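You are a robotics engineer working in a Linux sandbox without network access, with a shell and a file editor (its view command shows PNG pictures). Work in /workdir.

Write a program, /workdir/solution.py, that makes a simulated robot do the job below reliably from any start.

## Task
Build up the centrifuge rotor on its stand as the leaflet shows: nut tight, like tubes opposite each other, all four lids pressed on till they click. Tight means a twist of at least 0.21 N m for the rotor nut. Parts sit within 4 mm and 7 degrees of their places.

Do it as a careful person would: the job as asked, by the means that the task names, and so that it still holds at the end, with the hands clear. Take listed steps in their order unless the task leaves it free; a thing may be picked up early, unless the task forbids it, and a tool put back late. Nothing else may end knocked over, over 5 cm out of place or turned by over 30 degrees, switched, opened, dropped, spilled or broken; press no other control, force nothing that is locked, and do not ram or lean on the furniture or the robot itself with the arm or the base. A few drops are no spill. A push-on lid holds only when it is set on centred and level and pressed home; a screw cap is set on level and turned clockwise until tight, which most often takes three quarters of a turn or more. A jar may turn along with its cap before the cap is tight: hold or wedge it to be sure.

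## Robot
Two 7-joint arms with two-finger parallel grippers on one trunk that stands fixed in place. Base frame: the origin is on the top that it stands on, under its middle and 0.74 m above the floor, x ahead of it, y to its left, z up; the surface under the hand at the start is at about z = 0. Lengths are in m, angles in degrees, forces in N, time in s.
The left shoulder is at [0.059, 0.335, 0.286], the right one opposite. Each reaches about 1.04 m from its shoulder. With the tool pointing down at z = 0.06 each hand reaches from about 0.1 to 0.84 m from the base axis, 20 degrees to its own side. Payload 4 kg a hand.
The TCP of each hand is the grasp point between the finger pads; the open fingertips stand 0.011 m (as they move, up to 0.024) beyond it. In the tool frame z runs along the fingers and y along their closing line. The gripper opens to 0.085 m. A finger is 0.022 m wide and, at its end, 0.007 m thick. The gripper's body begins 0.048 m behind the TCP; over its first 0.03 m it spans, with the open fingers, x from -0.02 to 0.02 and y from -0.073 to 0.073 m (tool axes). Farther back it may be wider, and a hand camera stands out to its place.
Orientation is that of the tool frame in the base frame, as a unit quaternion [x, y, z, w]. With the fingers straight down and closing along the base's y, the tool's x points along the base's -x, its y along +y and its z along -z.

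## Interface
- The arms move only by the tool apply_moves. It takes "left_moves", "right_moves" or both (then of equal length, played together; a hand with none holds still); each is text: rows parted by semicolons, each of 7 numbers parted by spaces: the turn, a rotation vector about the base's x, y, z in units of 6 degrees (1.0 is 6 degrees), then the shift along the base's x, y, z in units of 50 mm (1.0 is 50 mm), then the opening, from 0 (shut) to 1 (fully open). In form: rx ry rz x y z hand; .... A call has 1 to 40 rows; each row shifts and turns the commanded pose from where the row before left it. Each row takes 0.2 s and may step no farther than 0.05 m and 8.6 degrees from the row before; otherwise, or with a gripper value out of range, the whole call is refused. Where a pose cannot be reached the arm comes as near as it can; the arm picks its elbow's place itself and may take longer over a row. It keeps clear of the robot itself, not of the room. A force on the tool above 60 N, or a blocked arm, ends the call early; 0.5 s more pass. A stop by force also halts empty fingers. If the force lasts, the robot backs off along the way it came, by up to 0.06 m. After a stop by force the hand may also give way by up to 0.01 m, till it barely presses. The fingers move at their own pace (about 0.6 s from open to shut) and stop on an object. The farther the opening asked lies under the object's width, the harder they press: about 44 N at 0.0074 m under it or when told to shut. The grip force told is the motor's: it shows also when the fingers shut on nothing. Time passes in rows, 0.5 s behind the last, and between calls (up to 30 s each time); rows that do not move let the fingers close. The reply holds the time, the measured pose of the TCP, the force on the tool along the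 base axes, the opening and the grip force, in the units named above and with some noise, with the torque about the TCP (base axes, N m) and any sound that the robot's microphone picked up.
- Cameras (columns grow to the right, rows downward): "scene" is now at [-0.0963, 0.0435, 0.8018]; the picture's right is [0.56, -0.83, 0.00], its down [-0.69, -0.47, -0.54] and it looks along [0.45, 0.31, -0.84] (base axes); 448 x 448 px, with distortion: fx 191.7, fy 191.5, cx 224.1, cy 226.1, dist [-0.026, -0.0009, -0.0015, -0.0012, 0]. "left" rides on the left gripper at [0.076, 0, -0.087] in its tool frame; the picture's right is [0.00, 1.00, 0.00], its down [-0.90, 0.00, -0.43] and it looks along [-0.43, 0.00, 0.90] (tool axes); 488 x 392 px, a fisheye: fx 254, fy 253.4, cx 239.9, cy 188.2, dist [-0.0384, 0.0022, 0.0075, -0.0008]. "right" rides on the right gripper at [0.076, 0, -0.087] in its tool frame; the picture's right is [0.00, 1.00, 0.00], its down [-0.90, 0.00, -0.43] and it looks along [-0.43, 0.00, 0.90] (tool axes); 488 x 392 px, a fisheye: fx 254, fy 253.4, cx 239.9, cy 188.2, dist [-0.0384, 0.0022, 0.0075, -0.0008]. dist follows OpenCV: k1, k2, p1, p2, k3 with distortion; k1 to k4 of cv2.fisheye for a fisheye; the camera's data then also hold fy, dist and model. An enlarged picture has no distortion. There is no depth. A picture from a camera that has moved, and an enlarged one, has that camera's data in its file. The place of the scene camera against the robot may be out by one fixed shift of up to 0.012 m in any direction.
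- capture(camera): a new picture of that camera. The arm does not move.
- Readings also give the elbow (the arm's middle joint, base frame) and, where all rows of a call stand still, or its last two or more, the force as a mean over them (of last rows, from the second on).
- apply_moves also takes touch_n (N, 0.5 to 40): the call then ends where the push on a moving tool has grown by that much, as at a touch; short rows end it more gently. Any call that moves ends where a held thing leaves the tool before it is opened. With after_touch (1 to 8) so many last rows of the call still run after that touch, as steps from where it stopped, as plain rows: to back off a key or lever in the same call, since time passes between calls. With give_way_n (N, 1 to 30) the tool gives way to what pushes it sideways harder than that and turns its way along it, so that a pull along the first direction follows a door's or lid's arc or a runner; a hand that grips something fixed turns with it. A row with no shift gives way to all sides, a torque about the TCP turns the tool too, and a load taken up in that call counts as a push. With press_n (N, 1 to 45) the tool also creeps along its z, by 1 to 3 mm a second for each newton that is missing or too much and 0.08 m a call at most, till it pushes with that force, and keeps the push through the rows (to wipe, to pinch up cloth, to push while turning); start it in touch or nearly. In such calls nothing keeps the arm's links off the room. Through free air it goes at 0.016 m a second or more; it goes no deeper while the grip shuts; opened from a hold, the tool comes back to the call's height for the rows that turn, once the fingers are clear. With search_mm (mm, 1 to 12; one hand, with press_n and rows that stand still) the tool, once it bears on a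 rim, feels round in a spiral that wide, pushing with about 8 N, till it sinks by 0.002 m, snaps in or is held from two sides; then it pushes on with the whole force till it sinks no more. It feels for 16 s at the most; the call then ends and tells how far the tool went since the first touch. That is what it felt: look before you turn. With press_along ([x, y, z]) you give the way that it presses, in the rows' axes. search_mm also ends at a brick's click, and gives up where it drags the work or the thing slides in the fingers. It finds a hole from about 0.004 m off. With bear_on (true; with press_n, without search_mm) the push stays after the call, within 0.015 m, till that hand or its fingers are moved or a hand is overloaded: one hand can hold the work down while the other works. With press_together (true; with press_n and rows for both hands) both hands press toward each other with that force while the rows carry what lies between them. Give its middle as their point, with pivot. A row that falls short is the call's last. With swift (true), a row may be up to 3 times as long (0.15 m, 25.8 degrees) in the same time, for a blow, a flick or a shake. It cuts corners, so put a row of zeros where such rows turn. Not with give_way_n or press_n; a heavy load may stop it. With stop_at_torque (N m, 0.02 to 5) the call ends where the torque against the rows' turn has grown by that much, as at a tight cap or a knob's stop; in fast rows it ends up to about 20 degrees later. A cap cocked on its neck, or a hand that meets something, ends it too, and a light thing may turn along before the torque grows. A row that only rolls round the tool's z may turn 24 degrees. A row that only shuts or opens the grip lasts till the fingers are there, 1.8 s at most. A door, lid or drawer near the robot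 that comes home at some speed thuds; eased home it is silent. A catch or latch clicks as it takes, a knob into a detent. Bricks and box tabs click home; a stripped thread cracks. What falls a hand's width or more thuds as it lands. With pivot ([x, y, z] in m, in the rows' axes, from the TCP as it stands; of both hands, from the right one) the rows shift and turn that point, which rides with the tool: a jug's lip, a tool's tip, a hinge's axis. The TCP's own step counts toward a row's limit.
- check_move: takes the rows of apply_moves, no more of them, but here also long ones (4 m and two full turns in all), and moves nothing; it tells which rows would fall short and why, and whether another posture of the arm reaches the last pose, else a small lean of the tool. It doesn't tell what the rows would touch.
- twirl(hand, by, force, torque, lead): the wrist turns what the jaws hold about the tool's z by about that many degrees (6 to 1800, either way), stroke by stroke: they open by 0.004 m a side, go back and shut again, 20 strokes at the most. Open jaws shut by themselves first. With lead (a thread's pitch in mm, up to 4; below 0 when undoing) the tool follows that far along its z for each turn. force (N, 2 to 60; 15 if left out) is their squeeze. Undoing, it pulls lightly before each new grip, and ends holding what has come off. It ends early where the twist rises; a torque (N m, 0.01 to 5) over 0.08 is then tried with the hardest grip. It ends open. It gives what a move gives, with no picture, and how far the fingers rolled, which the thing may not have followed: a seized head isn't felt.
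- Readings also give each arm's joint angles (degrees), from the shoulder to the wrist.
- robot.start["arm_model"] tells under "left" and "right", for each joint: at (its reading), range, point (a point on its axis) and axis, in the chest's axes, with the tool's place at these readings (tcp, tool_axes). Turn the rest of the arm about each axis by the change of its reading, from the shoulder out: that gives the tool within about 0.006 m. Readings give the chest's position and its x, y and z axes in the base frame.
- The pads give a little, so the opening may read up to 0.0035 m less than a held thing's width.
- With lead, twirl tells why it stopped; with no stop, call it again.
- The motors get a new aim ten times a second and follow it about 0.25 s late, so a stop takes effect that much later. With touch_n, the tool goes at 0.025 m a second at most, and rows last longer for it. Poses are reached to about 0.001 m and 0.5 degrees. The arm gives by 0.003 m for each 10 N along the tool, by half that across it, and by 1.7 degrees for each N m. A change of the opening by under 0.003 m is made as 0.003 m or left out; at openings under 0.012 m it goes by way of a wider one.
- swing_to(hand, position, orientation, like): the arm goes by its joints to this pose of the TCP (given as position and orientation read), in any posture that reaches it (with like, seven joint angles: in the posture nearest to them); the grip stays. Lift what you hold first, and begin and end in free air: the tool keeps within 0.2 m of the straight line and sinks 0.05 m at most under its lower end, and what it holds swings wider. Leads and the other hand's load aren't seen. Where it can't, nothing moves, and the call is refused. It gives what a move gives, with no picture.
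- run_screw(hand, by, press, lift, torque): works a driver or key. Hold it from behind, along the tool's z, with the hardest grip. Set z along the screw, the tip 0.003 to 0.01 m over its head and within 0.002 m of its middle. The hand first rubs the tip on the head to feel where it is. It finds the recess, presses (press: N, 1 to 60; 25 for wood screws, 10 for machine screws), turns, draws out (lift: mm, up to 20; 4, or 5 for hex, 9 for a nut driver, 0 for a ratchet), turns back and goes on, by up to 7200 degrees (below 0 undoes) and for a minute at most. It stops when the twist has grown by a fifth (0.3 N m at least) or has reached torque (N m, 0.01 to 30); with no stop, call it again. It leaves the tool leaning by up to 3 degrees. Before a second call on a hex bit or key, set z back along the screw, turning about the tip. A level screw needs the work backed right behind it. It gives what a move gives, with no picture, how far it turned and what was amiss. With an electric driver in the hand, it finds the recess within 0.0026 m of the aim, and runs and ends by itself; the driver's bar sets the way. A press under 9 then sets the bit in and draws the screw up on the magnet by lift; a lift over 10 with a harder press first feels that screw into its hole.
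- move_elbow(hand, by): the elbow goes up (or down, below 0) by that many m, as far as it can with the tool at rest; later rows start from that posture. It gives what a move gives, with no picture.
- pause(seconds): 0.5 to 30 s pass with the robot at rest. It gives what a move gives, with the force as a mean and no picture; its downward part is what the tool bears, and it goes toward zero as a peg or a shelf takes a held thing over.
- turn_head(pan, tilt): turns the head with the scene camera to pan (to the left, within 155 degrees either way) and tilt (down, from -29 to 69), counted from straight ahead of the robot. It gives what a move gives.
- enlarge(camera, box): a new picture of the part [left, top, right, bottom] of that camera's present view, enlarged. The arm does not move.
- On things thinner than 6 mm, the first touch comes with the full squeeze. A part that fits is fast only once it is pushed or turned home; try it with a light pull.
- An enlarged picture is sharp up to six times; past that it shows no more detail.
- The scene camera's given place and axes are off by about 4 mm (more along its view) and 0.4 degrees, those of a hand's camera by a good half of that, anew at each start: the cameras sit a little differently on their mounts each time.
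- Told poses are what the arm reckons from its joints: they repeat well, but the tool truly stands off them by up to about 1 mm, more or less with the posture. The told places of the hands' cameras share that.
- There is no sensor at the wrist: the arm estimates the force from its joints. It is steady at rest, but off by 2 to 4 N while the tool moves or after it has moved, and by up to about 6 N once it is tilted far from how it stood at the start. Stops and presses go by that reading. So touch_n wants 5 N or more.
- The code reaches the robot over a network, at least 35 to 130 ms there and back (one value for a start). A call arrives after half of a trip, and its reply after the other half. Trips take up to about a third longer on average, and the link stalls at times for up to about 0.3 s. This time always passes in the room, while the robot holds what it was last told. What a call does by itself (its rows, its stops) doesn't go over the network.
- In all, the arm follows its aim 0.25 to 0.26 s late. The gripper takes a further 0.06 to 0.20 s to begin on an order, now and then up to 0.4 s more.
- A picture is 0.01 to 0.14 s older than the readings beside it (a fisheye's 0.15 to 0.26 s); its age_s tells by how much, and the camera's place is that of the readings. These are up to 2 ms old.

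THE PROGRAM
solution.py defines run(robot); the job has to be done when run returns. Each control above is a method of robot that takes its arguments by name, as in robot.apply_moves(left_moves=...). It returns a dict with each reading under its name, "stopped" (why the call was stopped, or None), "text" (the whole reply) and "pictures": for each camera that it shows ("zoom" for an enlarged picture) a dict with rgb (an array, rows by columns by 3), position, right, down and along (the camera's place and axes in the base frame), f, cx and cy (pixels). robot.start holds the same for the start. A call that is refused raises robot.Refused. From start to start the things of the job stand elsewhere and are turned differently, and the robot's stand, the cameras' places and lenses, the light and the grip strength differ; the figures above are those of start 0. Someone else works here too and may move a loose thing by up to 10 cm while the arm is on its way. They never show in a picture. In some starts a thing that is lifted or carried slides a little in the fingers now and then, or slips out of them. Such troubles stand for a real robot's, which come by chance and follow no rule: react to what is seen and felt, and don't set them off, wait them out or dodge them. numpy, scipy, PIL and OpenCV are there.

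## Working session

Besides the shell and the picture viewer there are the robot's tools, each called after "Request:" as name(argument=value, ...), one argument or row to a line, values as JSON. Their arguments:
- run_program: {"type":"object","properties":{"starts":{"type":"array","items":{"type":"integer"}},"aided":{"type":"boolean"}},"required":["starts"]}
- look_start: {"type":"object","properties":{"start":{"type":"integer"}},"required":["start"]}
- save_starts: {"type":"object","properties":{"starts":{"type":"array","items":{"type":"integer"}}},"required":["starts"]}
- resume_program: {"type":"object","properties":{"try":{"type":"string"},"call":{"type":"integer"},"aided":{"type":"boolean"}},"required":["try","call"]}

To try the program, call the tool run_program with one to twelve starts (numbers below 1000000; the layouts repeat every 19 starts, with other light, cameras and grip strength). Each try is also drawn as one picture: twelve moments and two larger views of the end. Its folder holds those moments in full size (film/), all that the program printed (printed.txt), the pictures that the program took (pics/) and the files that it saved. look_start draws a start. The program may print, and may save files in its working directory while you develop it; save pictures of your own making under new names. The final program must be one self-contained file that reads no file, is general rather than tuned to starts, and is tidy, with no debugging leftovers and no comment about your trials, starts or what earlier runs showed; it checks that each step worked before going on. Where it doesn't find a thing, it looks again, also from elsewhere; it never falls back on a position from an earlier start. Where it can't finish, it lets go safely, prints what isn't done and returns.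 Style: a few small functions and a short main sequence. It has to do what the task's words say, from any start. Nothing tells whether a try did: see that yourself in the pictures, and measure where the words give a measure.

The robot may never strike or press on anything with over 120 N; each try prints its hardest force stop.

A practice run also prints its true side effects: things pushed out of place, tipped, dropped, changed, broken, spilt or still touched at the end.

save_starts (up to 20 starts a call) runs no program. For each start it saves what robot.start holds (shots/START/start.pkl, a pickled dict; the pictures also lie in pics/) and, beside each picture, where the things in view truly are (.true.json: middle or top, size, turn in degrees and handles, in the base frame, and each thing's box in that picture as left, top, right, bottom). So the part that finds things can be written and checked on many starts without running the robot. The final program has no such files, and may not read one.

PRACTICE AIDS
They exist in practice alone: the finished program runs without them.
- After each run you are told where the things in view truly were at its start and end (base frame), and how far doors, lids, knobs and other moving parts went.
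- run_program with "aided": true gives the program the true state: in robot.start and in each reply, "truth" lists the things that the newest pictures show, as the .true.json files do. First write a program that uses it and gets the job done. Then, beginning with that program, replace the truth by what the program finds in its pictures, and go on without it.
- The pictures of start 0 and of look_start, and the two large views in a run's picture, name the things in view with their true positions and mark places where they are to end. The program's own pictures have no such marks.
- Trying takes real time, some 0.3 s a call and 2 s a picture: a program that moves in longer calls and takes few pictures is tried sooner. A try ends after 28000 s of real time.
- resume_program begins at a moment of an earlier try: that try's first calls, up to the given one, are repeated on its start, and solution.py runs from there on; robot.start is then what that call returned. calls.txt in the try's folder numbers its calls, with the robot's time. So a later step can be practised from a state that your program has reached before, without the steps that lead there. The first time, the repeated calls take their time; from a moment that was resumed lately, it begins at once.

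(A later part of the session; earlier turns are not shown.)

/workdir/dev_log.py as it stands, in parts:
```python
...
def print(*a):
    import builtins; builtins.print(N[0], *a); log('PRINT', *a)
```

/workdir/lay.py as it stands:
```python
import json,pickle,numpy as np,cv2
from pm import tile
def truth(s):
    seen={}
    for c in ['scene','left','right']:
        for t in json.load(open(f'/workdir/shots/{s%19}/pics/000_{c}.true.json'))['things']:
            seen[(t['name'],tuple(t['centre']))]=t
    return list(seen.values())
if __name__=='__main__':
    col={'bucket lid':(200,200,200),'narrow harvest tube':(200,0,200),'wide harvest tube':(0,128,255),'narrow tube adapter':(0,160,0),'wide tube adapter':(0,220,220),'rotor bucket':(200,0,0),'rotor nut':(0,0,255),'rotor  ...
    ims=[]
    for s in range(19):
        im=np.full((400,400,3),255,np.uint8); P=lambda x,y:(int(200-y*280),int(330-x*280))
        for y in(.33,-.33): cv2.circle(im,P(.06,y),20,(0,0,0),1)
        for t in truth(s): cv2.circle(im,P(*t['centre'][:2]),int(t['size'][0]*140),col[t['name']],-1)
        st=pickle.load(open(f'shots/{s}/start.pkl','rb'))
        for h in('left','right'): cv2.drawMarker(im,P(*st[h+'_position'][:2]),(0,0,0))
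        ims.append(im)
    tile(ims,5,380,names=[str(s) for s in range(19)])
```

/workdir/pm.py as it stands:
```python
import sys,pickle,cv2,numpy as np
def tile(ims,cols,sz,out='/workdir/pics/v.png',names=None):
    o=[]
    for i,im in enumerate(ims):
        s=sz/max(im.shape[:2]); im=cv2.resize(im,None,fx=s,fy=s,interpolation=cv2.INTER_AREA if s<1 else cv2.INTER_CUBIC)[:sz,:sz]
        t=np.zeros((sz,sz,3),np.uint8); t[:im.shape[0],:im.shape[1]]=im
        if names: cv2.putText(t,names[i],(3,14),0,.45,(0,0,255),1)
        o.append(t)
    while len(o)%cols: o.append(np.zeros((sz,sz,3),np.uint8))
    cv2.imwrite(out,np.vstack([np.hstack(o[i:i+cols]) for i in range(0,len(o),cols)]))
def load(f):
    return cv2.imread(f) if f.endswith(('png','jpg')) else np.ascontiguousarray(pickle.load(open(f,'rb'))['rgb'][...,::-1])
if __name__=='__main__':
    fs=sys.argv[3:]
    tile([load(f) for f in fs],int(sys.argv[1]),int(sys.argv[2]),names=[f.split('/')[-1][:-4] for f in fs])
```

Request:
run_program(
  starts=[51,52,53,54],
  aided=true,
)

```text
start 51: the program ran to its end; ended at 343 s after 167 calls; force stops 0; side effects: rot lid2 on the floor; picture: runs/018_start51/film.png
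truly, at the start (base frame, m): rotor stand middle [0.607, 0.322, 0.056], turned 176.0 degrees; rotor yoke middle [0.871, 0.265, 0.017], turned 165.0 degrees; rotor bucket middle [0.488, 0.514, 0.04], turned -11.0 degrees; wide tube adapter middle [0.892, 0.427, 0.044], turned -54.0 degrees; wide harvest tube middle [0.199, 0.303, 0.058], turned 115.0 degrees; rotor bucket middle [0.348, 0.457, 0.04], turned -87.0 degrees; narrow tube adapter middle [0.579, 0.524, 0.044], turned 56.0 degrees; narrow harvest tube middle [0.444, 0.264, 0.063], turned 172.0 degrees; rotor bucket middle [0.43, 0.421, 0.04], turned 1.0 degrees; wide tube adapter middle [0.463, 0.592, 0.044], turned -165.0 degrees; wide harvest tube middle [0.297, 0.286, 0.058], turned -171.0 degrees; rotor bucket middle [0.32, 0.38, 0.04], turned -90.0 degrees; narrow tube adapter middle [0.722, 0.544, 0.044], turned 156.0 degrees; narrow harvest tube middle [0.381, 0.273, 0.063], turned 172.0 degrees; rotor nut middle [0.3, 0.542, 0.009], turned -53.0 degrees; bucket lid middle [0.231, 0.434, 0.03], turned 55.0 degrees
truly, at the end (base frame, m): rotor stand middle [0.607, 0.322, 0.056], turned 176.0 degrees; rotor yoke middle [0.871, 0.265, 0.017], turned 165.0 degrees; rotor bucket middle [0.488, 0.514, 0.04], turned -11.0 degrees; wide tube adapter middle [0.892, 0.427, 0.044], turned -54.0 degrees; wide harvest tube middle [0.198, 0.302, 0.058], turned 116.0 degrees; rotor bucket middle [0.348, 0.457, 0.04], turned -87.0 degrees; narrow tube adapter middle [0.597, 0.485, 0.022], turned 23.0 degrees; narrow harvest tube middle [0.443, 0.266, 0.063], turned -173.0 degrees; rotor bucket middle [0.431, 0.42, 0.04], turned 1.0 degrees; wide tube adapter middle [0.464, 0.591, 0.044], turned -162.0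 degrees; wide harvest tube middle [0.236, 0.321, 0.016], turned 40.0 degrees; rotor bucket middle [0.32, 0.381, 0.04], turned -94.0 degrees; narrow tube adapter middle [0.722, 0.544, 0.044], turned 156.0 degrees; narrow harvest tube middle [0.381, 0.273, 0.063], turned 172.0 degrees; rotor nut middle [0.292, 0.544, 0.016], turned -101.0 degrees; bucket lid middle [0.231, 0.434, 0.03], turned 55.0 degrees
60 the hand fell short (stopped in row 3 (left hand): the force on the tool changed by as much as was asked; the commanded pose now lies on the row's line, as far along as the tool got)
116 the wide tube is not where it was

start 52: the program ran to its end; ended at 345 s after 172 calls; force stops 0; side effects: none; picture: runs/018_start52/film.png
truly, at the start (base frame, m): rotor stand middle [0.6, 0.324, 0.056], turned 179.0 degrees; rotor yoke middle [0.866, 0.288, 0.017], turned -71.0 degrees; rotor bucket middle [0.502, 0.48, 0.04], turned -90.0 degrees; wide tube adapter middle [0.597, 0.478, 0.044], turned -13.0 degrees; wide harvest tube middle [0.447, 0.412, 0.058], turned -117.0 degrees; rotor bucket middle [0.403, 0.518, 0.04], turned -123.0 degrees; narrow tube adapter middle [0.899, 0.459, 0.044], turned -171.0 degrees; narrow harvest tube middle [0.421, 0.305, 0.063], turned -173.0 degrees; rotor bucket middle [0.285, 0.514, 0.04], turned 91.0 degrees; wide tube adapter middle [0.614, 0.57, 0.044], turned -41.0 degrees; wide harvest tube middle [0.307, 0.169, 0.058], turned -174.0 degrees; rotor bucket middle [0.316, 0.402, 0.04], turned -94.0 degrees; narrow tube adapter middle [0.673, 0.481, 0.044], turned 86.0 degrees; narrow harvest tube middle [0.357, 0.297, 0.063], turned -173.0 degrees; rotor nut middle [0.392, 0.368, 0.009],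 turned -172.0 degrees; bucket lid middle [0.193, 0.427, 0.03], turned 143.0 degrees
truly, at the end (base frame, m): rotor stand middle [0.6, 0.324, 0.056], turned 179.0 degrees; rotor yoke middle [0.866, 0.288, 0.017], turned -71.0 degrees; rotor bucket middle [0.511, 0.479, 0.04], turned -92.0 degrees; wide tube adapter middle [0.594, 0.41, 0.033], turned -3.0 degrees; wide harvest tube middle [0.351, 0.451, 0.016], turned -103.0 degrees; rotor bucket middle [0.403, 0.519, 0.04], turned -125.0 degrees; narrow tube adapter middle [0.899, 0.459, 0.044], turned -171.0 degrees; narrow harvest tube middle [0.419, 0.307, 0.063], turned -158.0 degrees; rotor bucket middle [0.285, 0.514, 0.04], turned 91.0 degrees; wide tube adapter middle [0.614, 0.57, 0.044], turned -41.0 degrees; wide harvest tube middle [0.307, 0.169, 0.058], turned -174.0 degrees; rotor bucket middle [0.316, 0.402, 0.04], turned -94.0 degrees; narrow tube adapter middle [0.714, 0.402, 0.022], turned 28.0 degrees; narrow harvest tube middle [0.357, 0.297, 0.063], turned -173.0 degrees; rotor nut middle [0.392, 0.368, 0.009], turned -172.0 degrees; bucket lid middle [0.193, 0.427, 0.03], turned 143.0 degrees
49 the hand fell short (stopped in row 2 (left hand): the force on the tool changed by as much as was asked; the commanded pose now lies on the row's line, as far along as the tool got)

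start 53: the program ran to its end; ended at 310 s after 172 calls; force stops 0; side effects: rot lid0 on the floor; rot adapter2 on the floor; rot lid3 broken; picture: runs/018_start53/film.png
truly, at the start (base frame, m): rotor stand middle [0.59, 0.313, 0.056], turned 178.0 degrees; rotor yoke middle [0.834, 0.264, 0.017], turned -176.0 degrees; rotor bucket middle [0.339, 0.435, 0.04], turned -72.0 degrees; wide tube adapter middle [0.759, 0.423, 0.044], turned -114.0 degrees; wide harvest tube middle [0.364, 0.355, 0.058], turned -46.0 degrees; rotor bucket middle [0.46, 0.489, 0.04], turned 170.0 degrees; narrow tube adapter middle [0.593, 0.487, 0.044], turned 124.0 degrees; narrow harvest tube middle [0.407, 0.254, 0.063], turned 180.0 degrees; rotor bucket middle [0.238, 0.201, 0.04], turned -91.0 degrees; wide tube adapter middle [0.687, 0.563, 0.044], turned -145.0 degrees; wide harvest tube middle [0.278, 0.336, 0.058], turned -174.0 degrees; rotor bucket middle [0.171, 0.342, 0.04], turned 97.0 degrees; narrow tube adapter middle [0.682, 0.469, 0.044], turned 0.0 degrees; narrow harvest tube middle [0.343, 0.254, 0.063], turned 180.0 degrees; rotor nut middle [0.762, 0.503, 0.009], turned -99.0 degrees; bucket lid middle [0.479, 0.591, 0.03], turned -162.0 degrees
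truly, at the end (base frame, m): rotor stand middle [0.59, 0.313, 0.056], turned 178.0 degrees; rotor yoke middle [0.834, 0.264, 0.017], turned -176.0 degrees; rotor bucket middle [0.339, 0.435, 0.04], turned -72.0 degrees; wide tube adapter middle [0.759, 0.423, 0.044], turned -114.0 degrees; wide harvest tube middle [0.457, 0.382, 0.016], turned 146.0 degrees; rotor bucket middle [0.46, 0.489, 0.04], turned 170.0 degrees; narrow tube adapter middle [0.622, 0.48, 0.047], turned 110.0 degrees; narrow harvest tube middle [0.408, 0.256, 0.063], turned -165.0 degrees; rotor bucket middle [0.238, 0.201, 0.04], turned -91.0 degrees; wide tube adapter middle [0.698, 0.927, -0.696], turned -149.0 degrees; wide harvest tube middle [0.278, 0.336, 0.058], turned -174.0 degrees; rotor bucket middle [0.171, 0.342, 0.04], turned 97.0 degrees; narrow tube adapter middle [0.685, 0.468, 0.044], turned 2.0 degrees; narrow harvest tube middle [0.343, 0.254, 0.063], turned 180.0 degrees; rotor nut middle [0.676, 0.406, 0.009], turned -87.0 degrees; bucket lid middle [0.064, 1.307, -0.712], turned -150.0 degrees
60 the hand fell short (stopped in row 3 (left hand): the force on the tool changed by as much as was asked; the commanded pose now lies on the row's line, as far along as the tool got)

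start 54: the program ran to its end; ended at 339 s after 175 calls; force stops 0; side effects: rot lid0 on the floor; rot adapter1 on the floor; rot lid2 on the floor; picture: runs/018_start54/film.png
truly, at the start (base frame, m): rotor stand middle [0.49, -0.128, 0.056], turned 0.0 degrees; rotor yoke middle [0.234, -0.059, 0.017], turned -7.0 degrees; rotor bucket middle [0.678, -0.339, 0.04], turned 93.0 degrees; wide tube adapter middle [0.338, -0.219, 0.044], turned 102.0 degrees; wide harvest tube middle [0.558, 0.027, 0.058], turned 93.0 degrees; rotor bucket middle [0.724, -0.263, 0.04], turned 88.0 degrees; narrow tube adapter middle [0.6, -0.373, 0.044], turned 163.0 degrees; narrow harvest tube middle [0.66, -0.045, 0.063], turned -7.0 degrees; rotor bucket middle [0.539, -0.3, 0.04], turned -85.0 degrees; wide tube adapter middle [0.23, -0.325, 0.044], turned 6.0 degrees; wide harvest tube middle [0.821, -0.136, 0.058], turned 44.0 degrees; rotor bucket middle [0.714, -0.165, 0.04], turned -26.0 degrees; narrow tube adapter middle [0.084, -0.234, 0.044], turned 162.0 degrees; narrow harvest tube middle [0.724, -0.053, 0.063], turned -7.0 degrees; rotor nut middle [0.47, -0.382, 0.009], turned 149.0 degrees; bucket lid middle [0.774, -0.348, 0.03], turned 174.0 degrees
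truly, at the end (base frame, m): rotor stand middle [0.49, -0.128, 0.056], turned 0.0 degrees; rotor yoke middle [0.234, -0.059, 0.017], turned -7.0 degrees; rotor bucket middle [0.678, -0.339, 0.04], turned 93.0 degrees; wide tube adapter middle [0.337, -0.218, 0.044], turned 99.0 degrees; wide harvest tube middle [0.591, -0.043, 0.022], turned -6.0 degrees; rotor bucket middle [0.724, -0.263, 0.04], turned 88.0 degrees; narrow tube adapter middle [0.629, -0.147, -0.718], turned 172.0 degrees; narrow harvest tube middle [0.66, -0.046, 0.063], turned 9.0 degrees; rotor bucket middle [0.532, -0.302, 0.04], turned -82.0 degrees; wide tube adapter middle [0.23, -0.325, 0.044], turned 6.0 degrees; wide harvest tube middle [0.821, -0.136, 0.058], turned 44.0 degrees; rotor bucket middle [0.714, -0.165, 0.04], turned -26.0 degrees; narrow tube adapter middle [0.084, -0.234, 0.044], turned 162.0 degrees; narrow harvest tube middle [0.724, -0.053, 0.063], turned -7.0 degrees; rotor nut middle [0.442, -0.395, 0.016], turned 113.0 degrees; bucket lid middle [0.098, 0.322, -0.712], turned 90.0 degrees
```

```bash
cd /workdir; for s in 51 52 53 54; do echo == $s; grep -E "DROP|PRINT" runs/018_start$s/log.txt | cut -c1-70 | tr '\n' ';'; echo; done; cat > t11.py <<'E'
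from dev import *
for s in (51,52,53,54):
    seen={}
    for f in sorted(glob.glob(f'runs/018_start{s}/w*.pkl'))[-16:]:
        for t in pickle.load(open(f,'rb'))['truth']:
            if t['tilt']>3: seen[t['name'],round(t['centre'][0],1)]=t
    for t in seen.values(): print(s,t['name'],t['centre'],t['tilt'],t['yaw'],t['foot_top_z'])
E
python t11.py; python pm.py 4 400 $(for s in 51 52 53 54; do ls runs/018_start$s/w*.pkl | tail -16 | sed -n '2p;3p;6p;7p'; done)
```

```text
== 51
DROP nut 0.081 [300.5 542.8 0.0];PRINT the hand fell short (stopped in row 3 (left hand): the force on ;DROP narrow adapter 0.067 [579.7 524.7 0.0];DROP wide adapter 0.115 [463.6 592.4 0.0];DROP lid 0.112 [265.2 205.7 0.0];DROP lid 0.137 [849.2 511.4 0.0];DROP narrow tube 0.109 [445.0 264.4 6.4];PRINT the wide tube is not where it was;
== 52
PRINT the hand fell short (stopped in row 2 (left hand): the force on ;DROP bucket 0.177 [502.8 478.9 0.0];DROP narrow adapter 0.071 [673.8 480.2 0.0];DROP wide adapter 0.215 [598.0 476.6 0.0];DROP lid 0.122 [799.8 468.9 0.0];DROP lid 0.145 [221.0 167.1 0.0];DROP narrow tube 0.157 [421.4 302.1 5.0];DROP wide tube 0.07 [448.2 410.8 -0.0];
== 53
DROP nut 0.077 [761.1 503.6 0.0];PRINT the hand fell short (stopped in row 3 (left hand): the force on ;DROP narrow adapter 0.186 [591.9 487.0 0.0];DROP wide adapter 0.175 [684.9 563.5 0.0];DROP lid 0.178 [478.2 591.4 0.0];DROP lid 0.157 [839.3 512.2 0.0];DROP narrow tube 0.179 [406.2 254.5 4.7];DROP wide tube 0.086 [362.2 355.1 -0.9];
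== 54
DROP nut 0.186 [468.3 -381.5 0.0];DROP bucket 0.087 [536.8 -300.1 0.0];DROP narrow adapter 0.061 [598.6 -372.2 0.0];DROP wide adapter 0.096 [336.3 -218.8 0.0];DROP lid 0.152 [773.1 -347.5 0.0];DROP lid 0.069 [337.8 -397.1 0.0];DROP narrow tube 0.058 [658.1 -45.2 4.2];DROP wide tube 0.216 [555.7 27.6 -1.4];
51 narrow tube adapter [0.597, 0.485, 0.022] 90 23.0 [-0.007, 0.051]
51 wide harvest tube [0.236, 0.321, 0.016] 89 40.0 [-0.008, 0.04]
51 rotor nut [0.292, 0.544, 0.016] 90 -101.0 [-0.006, 0.038]
52 wide tube adapter [0.594, 0.41, 0.033] 90 -3.0 [0.003, 0.063]
52 wide harvest tube [0.351, 0.451, 0.016] 89 -103.0 [-0.008, 0.04]
52 narrow harvest tube [0.419, 0.307, 0.063] 5 -158.0 [0.004, 0.121]
52 narrow tube adapter [0.714, 0.402, 0.022] 90 28.0 [-0.007, 0.051]
53 wide harvest tube [0.457, 0.382, 0.016] 89 146.0 [-0.008, 0.04]
53 narrow tube adapter [0.622, 0.48, 0.047] 37 110.0 [-0.006, 0.1]
53 bucket lid [0.064, 1.307, -0.712] 90 -150.0 [-0.745, -0.679]
54 wide harvest tube [0.591, -0.043, 0.022] 82 -6.0 [-0.006, 0.05]
54 narrow tube adapter [0.629, -0.147, -0.718] 90 172.0 [-0.743, -0.694]
54 rotor nut [0.442, -0.395, 0.016] 90 113.0 [-0.006, 0.038]
54 bucket lid [0.098, 0.322, -0.712] 90 90.0 [-0.744, -0.68]
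```

View /workdir/pics/v.png

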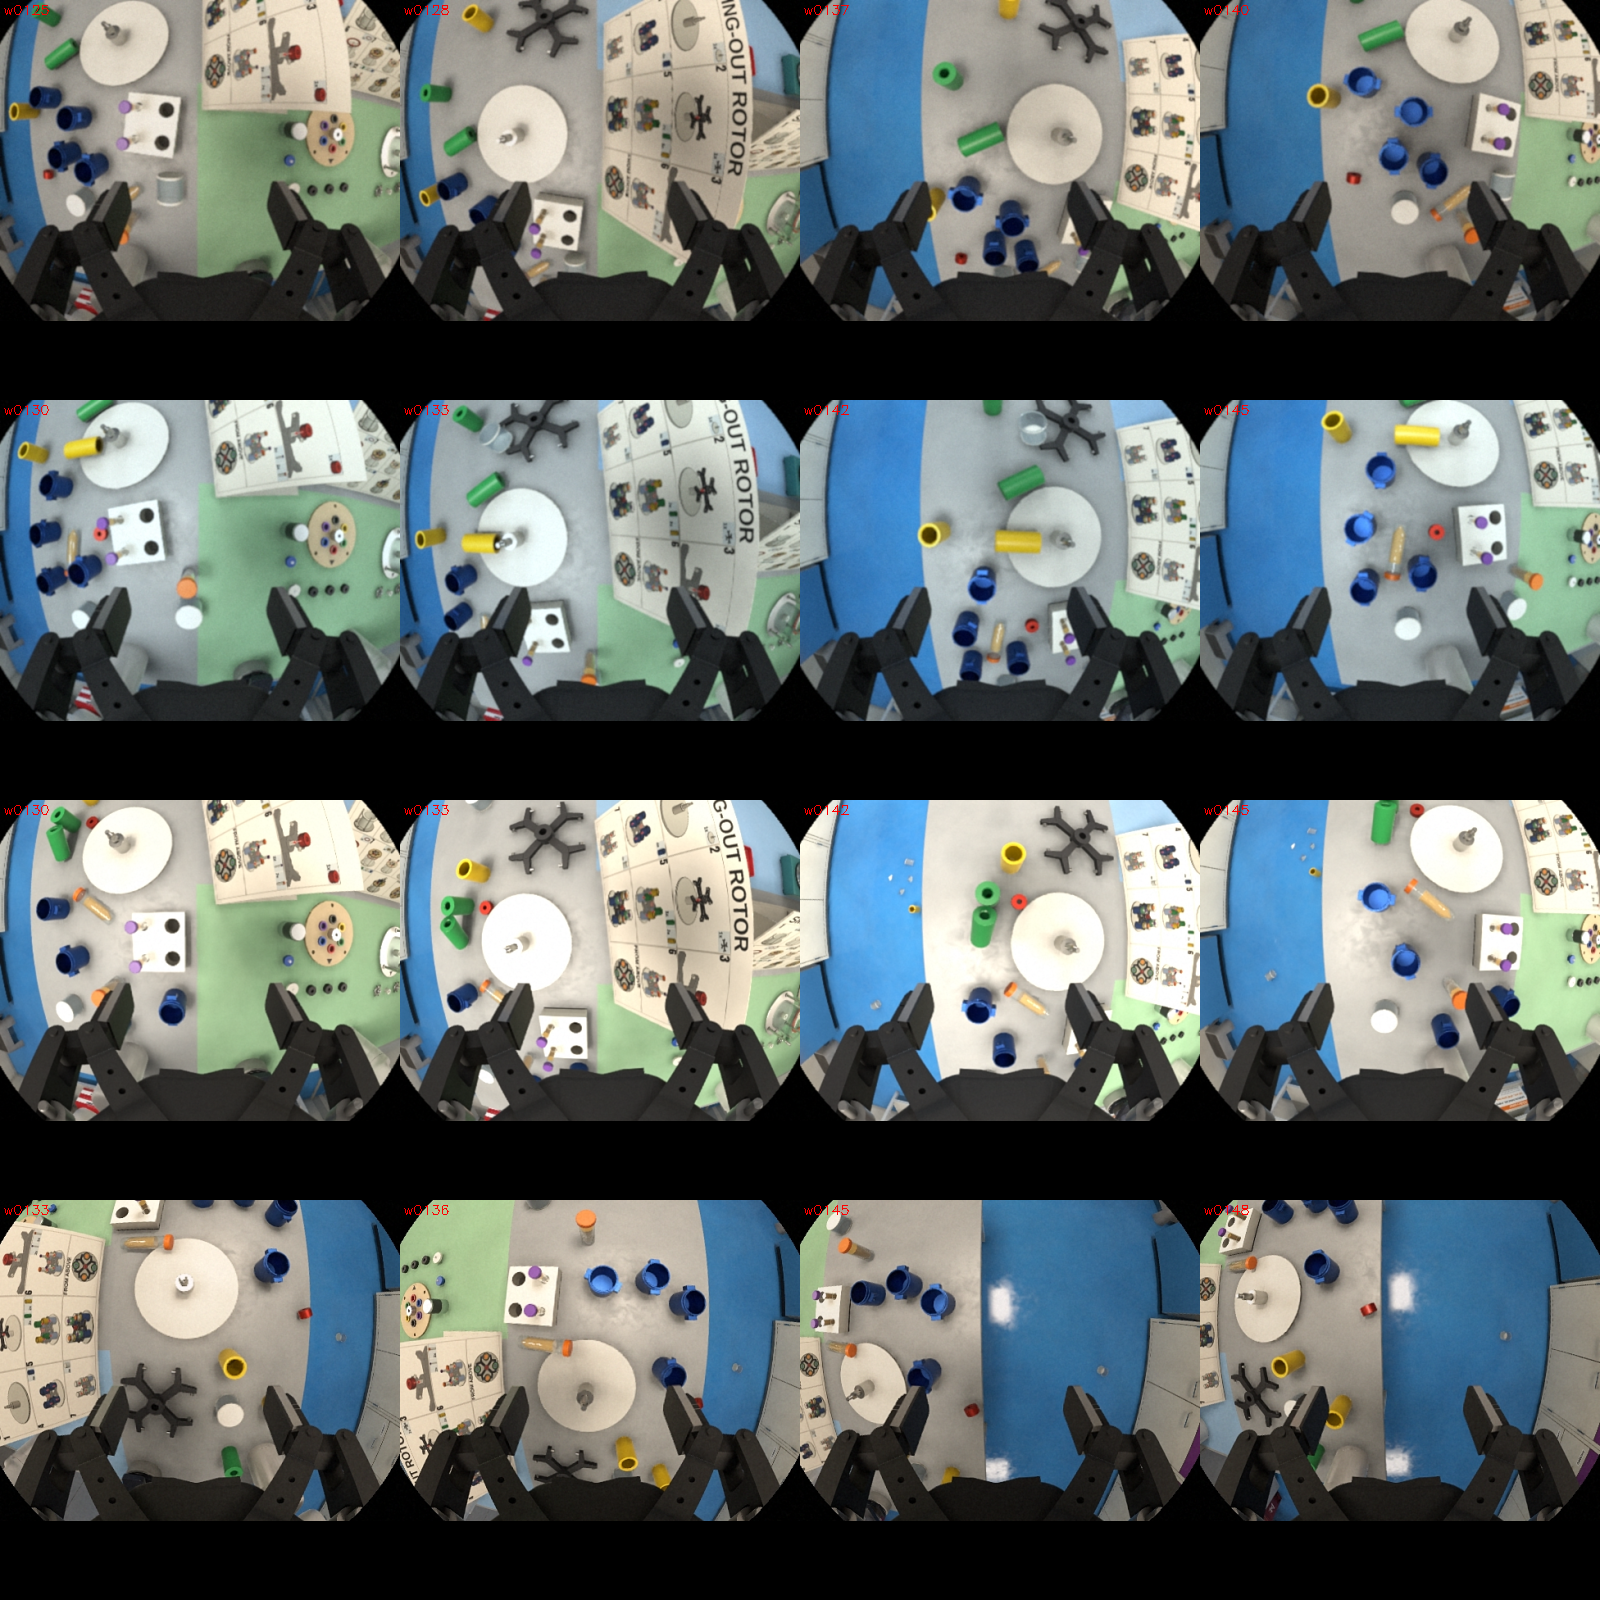

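```bash
cd /workdir && ls && wc -l src/*.py && cat src/a_kin.py src/b_parts.py
```

```text
__pycache__
all.txt
build.sh
colstat.py
corr0.npy
dev.py
dev_hand.py
dev_log.py
dims.py
dims2.py
dims3.py
exp2.py
exp_survey.py
explib.py
lay.py
meas.py
mont.py
old_f_job.txt
pics
pm.py
runs
shots
show.py
solution.py
src
start0
t10.py
t11.py
t2.py
t3.py
t4.py
t5.py
t6.py
t7.py
t8.py
t9.py
t_det.py
tubeprof.py
x_drop.py
x_slip.py
  136 src/a_kin.py
   99 src/b_parts.py
   82 src/c_pic.py
  131 src/d_find.py
  157 src/e_arm.py
  154 src/f_look.py
  318 src/g_job.py
 1077 total
import re

import cv2
import numpy as np
from scipy.optimize import least_squares
from scipy.spatial.transform import Rotation

UP = np.array([0.0, 0.0, 1.0])

# ---------------------------------------------------------------- geometry


def unit(v):
    return v / np.maximum(np.linalg.norm(v, axis=-1, keepdims=True), 1e-12)


def wrap(angle, period=360):
    return (angle + period / 2) % period - period / 2


def heading(yaw):
    a = np.radians(yaw)
    return np.stack([np.cos(a), np.sin(a), 0 * a], -1)


def bearing(v):
    return np.degrees(np.arctan2(v[..., 1], v[..., 0]))


def flat(v):
    return np.linalg.norm(np.asarray(v)[..., :2], axis=-1)


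def turn(axis, angle):
    """Rotation matrices about "y" or "z" by any array of angles in degrees."""
    a = np.radians(angle)
    c, s, o, i = np.cos(a), np.sin(a), 0 * a, 0 * a + 1
    m = [c, -s, o, s, c, o, o, o, i] if axis == "z" else [c, o, s, o, i, o, -s, o, c]
    return np.stack(m, -1).reshape(np.shape(a) + (3, 3))


def tool_axes(yaw, pitch):
    """Jaws level, camera on the side of yaw, fingers leaning that way by pitch."""
    return turn("z", yaw) @ turn("y", -pitch) @ np.diag([1.0, -1.0, -1.0])


def pose(position, axes=np.eye(3)):
    position, axes = np.asarray(position, float), np.asarray(axes, float)
    m = np.zeros(np.broadcast_shapes(position.shape[:-1], axes.shape[:-2]) + (4, 4))
    m[..., :3, :3], m[..., :3, 3], m[..., 3, 3] = axes, position, 1
    return m


def nudge(v):
    """The pose made of a shift and a rotation vector in degrees."""
    return pose(v[..., :3], Rotation.from_rotvec(v[..., 3:], degrees=True).as_matrix())


def shifted(frame, by):
    return pose(frame[..., :3, 3] + by, frame[..., :3, :3])


def place(frame, points):
    return points @ np.swapaxes(frame[..., :3, :3], -1, -2) + frame[..., None, :3, 3]


def rotation_between(a, b):
    return Rotation.from_matrix(b[:3, :3] @ a[:3, :3].T).as_rotvec(degrees=True)


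def lean(frame):
    return np.degrees(np.arccos(np.clip(abs(frame[..., 2, 2]), 0, 1)))


# ---------------------------------------------------------------- the arm

UPPER_ARM, FOREARM, WRIST_TO_TCP = 0.4208, 0.3143, 0.3095
SHOULDER = {"left": np.array([0.06, 0.33, 0.2858]), "right": np.array([0.06, -0.33, 0.2858])}
JOINT_SIGN = {"left": np.array([-1, 1, 1, 1, 1, 1, 1]), "right": np.array([1, 1, -1, 1, -1, 1, -1])}
JOINT_LOW = np.array([-170, -120, -170, 16, -165, -112, -168])
JOINT_HIGH = np.array([170, 120, 170, 141, 165, 112, 168])


def forward(side, joints):
    """Tool pose, elbow and wrist at these joint angles."""
    q = np.moveaxis(joints * JOINT_SIGN[side], -1, 0)
    upper = turn("z", q[0]) @ turn("y", q[1]) @ turn("z", q[2])
    fore = upper @ turn("y", q[3])
    axes = fore @ turn("z", q[4]) @ turn("y", q[5]) @ turn("z", q[6] + 180)
    elbow = SHOULDER[side] + UPPER_ARM * upper[..., 2]
    wrist = elbow + FOREARM * fore[..., 2]
    return pose(wrist + WRIST_TO_TCP * axes[..., 2], axes), elbow, wrist


def euler_zyz(m, sign=1):
    a = np.arctan2(sign * m[..., 1, 2], sign * m[..., 0, 2])
    b = sign * np.arccos(np.clip(m[..., 2, 2], -1, 1))
    c = np.arctan2(sign * m[..., 2, 1], -sign * m[..., 2, 0])
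    return np.degrees([a, b, c])


def inverse(side, tool, swivel, flip):
    """Joint angles with the elbow swivelled from its highest place and the wrist bent either way."""
    reach = tool[..., :3, 3] - WRIST_TO_TCP * tool[..., :3, 2] - SHOULDER[side]
    d = np.linalg.norm(reach, axis=-1, keepdims=True)
    bend = np.arccos(np.clip((d**2 - UPPER_ARM**2 - FOREARM**2) / (2 * UPPER_ARM * FOREARM), -0.999, 0.999))
    rise = np.arctan2(FOREARM * np.sin(bend), UPPER_ARM + FOREARM * np.cos(bend))
    ahead = reach / d
    across = unit(np.cross(UP, ahead))
    out = np.cos(np.radians(swivel)) * np.cross(ahead, across) + np.sin(np.radians(swivel)) * across
    z = np.cos(rise) * ahead + np.sin(rise) * out
    x = np.sin(rise) * ahead - np.cos(rise) * out
    upper = np.stack([x, np.cross(z, x), z], -1)
    elbow = np.degrees(bend[..., 0])
    wrist = np.swapaxes(upper @ turn("y", elbow), -1, -2) @ tool[..., :3, :3] @ turn("z", 180.0)
    shoulder = euler_zyz(upper, np.where(upper[..., 2, 0] < 0, 1, -1))
    return np.stack([*shoulder, elbow, *euler_zyz(wrist, flip)], -1) * JOINT_SIGN[side]


def postures(side, paths):
    """For each path of tool poses, the easiest joint angles along it and their cost (inf: none)."""
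    options, costs = [], []
    for swivel in (0, -15, 15, -30, 30, -45, 45):
        for flip in (1, -1):
            q = inverse(side, paths, swivel, flip)
            room = np.minimum(q - JOINT_LOW, JOINT_HIGH - q)
            cost = (np.clip(1 - room / 20, 0, 1) ** 2).sum(-1) + (q[..., 4] / 120) ** 2
            cost += 2 * np.clip(1 - abs(q[..., 5]) / 25, 0, 1) + 0.3 * (q[..., 6] / 180) ** 2
            cost = np.where(room.min(-1) < 0, np.inf, cost).max(-1) + (swivel / 45) ** 2
            travel = abs(np.diff(q, axis=-2)).max((-1, -2), initial=0)
            options.append(q)
            costs.append(np.where(travel > 60, np.inf, cost))
    best = np.argmin(costs, 0)
    index = np.arange(len(paths))
    return np.array(options)[best, index], np.array(costs)[best, index]

# ---------------------------------------------------------------- the parts


def circle(radius, height, count=72):
    """Points and tangents of a ring."""
    out = heading(np.arange(count) * 360 / count)
    return out * radius + UP * height, np.cross(UP, out)


def segment(start, end, count):
    return np.linspace(start, end, count + 2)[1:-1], np.tile(unit(end - start), (count, 1))


def joined(pieces):
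    return [np.concatenate(arrays) for arrays in zip(*pieces)]


def outline(corners, height, fold):
    """Edges through corners (mm, anticlockwise), mirrored about x and repeated fold times round z."""
    half = np.c_[corners, np.full(len(corners), height)] / 1000
    ends = [(a, b) for line in (half, half[::-1] * [1, -1, 1]) for a, b in zip(line, line[1:])]
    points, tangents = joined(segment(a, b, 3 + int(flat(b - a) / 0.004)) for a, b in ends)
    return joined((points @ axes.T, tangents @ axes.T) for axes in turn("z", np.arange(fold) * 360 / fold))


class Kind:
    """A sort of part, in mm from the middle of its foot: rings (radius, height) and straight edges.

    rim is the edge that tells it from above, grip the lowest height for the fingertips, and width its width there.
    """

    def __init__(self, name, count, colour, outside, inside=(), lines=None, fold=0, rim=None, grip=0, width=0):
        self.name, self.count, self.colour, self.lines, self.fold = name, count, colour, lines, fold
        self.outside, self.inside = np.array(outside) / 1000, np.reshape(inside, (-1, 2)) / 1000
        self.height, self.grip, self.width = self.outside[-1, 1], grip / 1000, width / 1000
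        self.rim = circle(*np.array(rim) / 1000) if rim else lines
        self.radius = max(self.outside[:, 0].max(), flat(lines[0]).max() if lines else 0)

    def hides(self, points, eye, wall, sign):
        ray = points[:, None] + unit(eye - points)[:, None] * np.geomspace(0.0005, 0.25, 44)[:, None]
        depth = sign * (np.interp(ray[..., 2], wall[:, 1], wall[:, 0]) - flat(ray))
        return ((depth > 1e-4) & (ray[..., 2] > 0) & (ray[..., 2] < self.height)).any(1)

    def edges(self, frame, eye):
        """Points and tangents, in the part's own frame, of the edges that show from the eye."""
        eye = place(np.linalg.inv(frame), eye[None])[0]
        outer = [circle(*ring) for ring in self.outside] + ([self.lines] if self.lines else [])
        for low, high in zip(self.outside, self.outside[1:]):
            if high[1] - low[1] > 0.008 and flat(eye) > 1.2 * low[0]:
                for side in heading(bearing(eye) + np.degrees(np.arccos(low[0] / flat(eye))) * np.array([-1, 1])):
                    ends = [side * radius + UP * height for radius, height in (low, high)]
                    outer.append(segment(*ends, int((high[1] - low[1]) / 0.003)))
        inner = [circle(*ring) for ring in self.inside]
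        shown = []
        for pieces, wall, sign in ((outer, self.outside, 1), (inner, self.inside, -1)):
            for points, tangents in pieces:
                seen = ~self.hides(points, eye, wall, sign)
                shown.append((points[seen], tangents[seen]))
        return joined(shown)


FORKS = outline([(17, 4), (48.9, 36.4), (86.9, 36.4), (86.9, 45.9), (51.9, 51.9)], 15.9, 4)
LUGS = outline([(34.2, 0), (34.2, 9.35), (25.5, 9.35)], 65.7, 2)
SLEEVE = [(21.5, 0.5), (21.55, 87.5), (21, 88)]

STAND = Kind("stand", 1, "white", [(110.5, 11.5), (17.15, 11.6), (17.15, 60.6), (8, 60.7), (8, 90), (5, 94),
                                   (5, 111), (4.04, 112)], rim=(110.5, 11.5))
RACK = Kind("rack", 1, "white", [(56, 40)], lines=outline([(56, 0), (56, 56)], 40, 4), fold=4)
YOKE = Kind("yoke", 1, "dark", [(19.85, 16), (19.85, 34)], [(8.46, 34)], FORKS, 4, grip=18, width=40)
NUT = Kind("nut", 1, 5, [(16, 1), (16, 17.6), (15.45, 18)], [(5.55, 1), (5.8, 18)],
           rim=(16, 18), grip=2.5, width=32)
BUCKET = Kind("bucket", 4, 220, [(27, 1), (27.05, 71.5), (24.9, 72.5), (24.9, 79.3), (24.3, 80)],
              [(22.2, 4), (22.2, 78.7), (23.4, 80)], LUGS, 2, rim=(25, 79), grip=54, width=54)
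NARROW_ADAPTER = Kind("narrow adapter", 2, 136, SLEEVE, [(8.56, 86), (10.6, 88)], rim=(21.5, 88), grip=66, width=43)
WIDE_ADAPTER = Kind("wide adapter", 2, 50, SLEEVE, [(15.07, 86), (17.1, 88)], rim=(21.5, 88), grip=66, width=43)
NARROW_TUBE = Kind("narrow tube", 2, 272, [(8, 22), (8, 103.2), (10.5, 103.3), (10.45, 113.7), (9.5, 115)],
                   rim=(10.5, 119), grip=92, width=21)
WIDE_TUBE = Kind("wide tube", 2, 24, [(14.5, 1), (14.5, 102.9), (16.9, 103), (16.9, 113.8), (16, 115)],
                 rim=(17, 116), grip=92, width=34)
LID = Kind("lid", 4, "white", [(28.1, 0), (28.05, 57.8), (26.05, 60)], rim=(28, 59), grip=30, width=56)
KINDS = [STAND, RACK, YOKE, NUT, BUCKET, NARROW_ADAPTER, WIDE_ADAPTER, NARROW_TUBE, WIDE_TUBE, LID]


class Part:
    def __init__(self, kind, frame, score=0.0):
        self.kind, self.frame, self.score = kind, frame, score

    @property
    def foot(self):
        return self.frame[:3, 3]

    def at(self, height):
        return self.foot + height * self.frame[:3, 2]

    def hides(self, points, eye):
        local = place(np.linalg.inv(self.frame), np.r_[points, [eye]])
        return self.kind.hides(local[:-1], local[-1], self.kind.outside, 1)
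```

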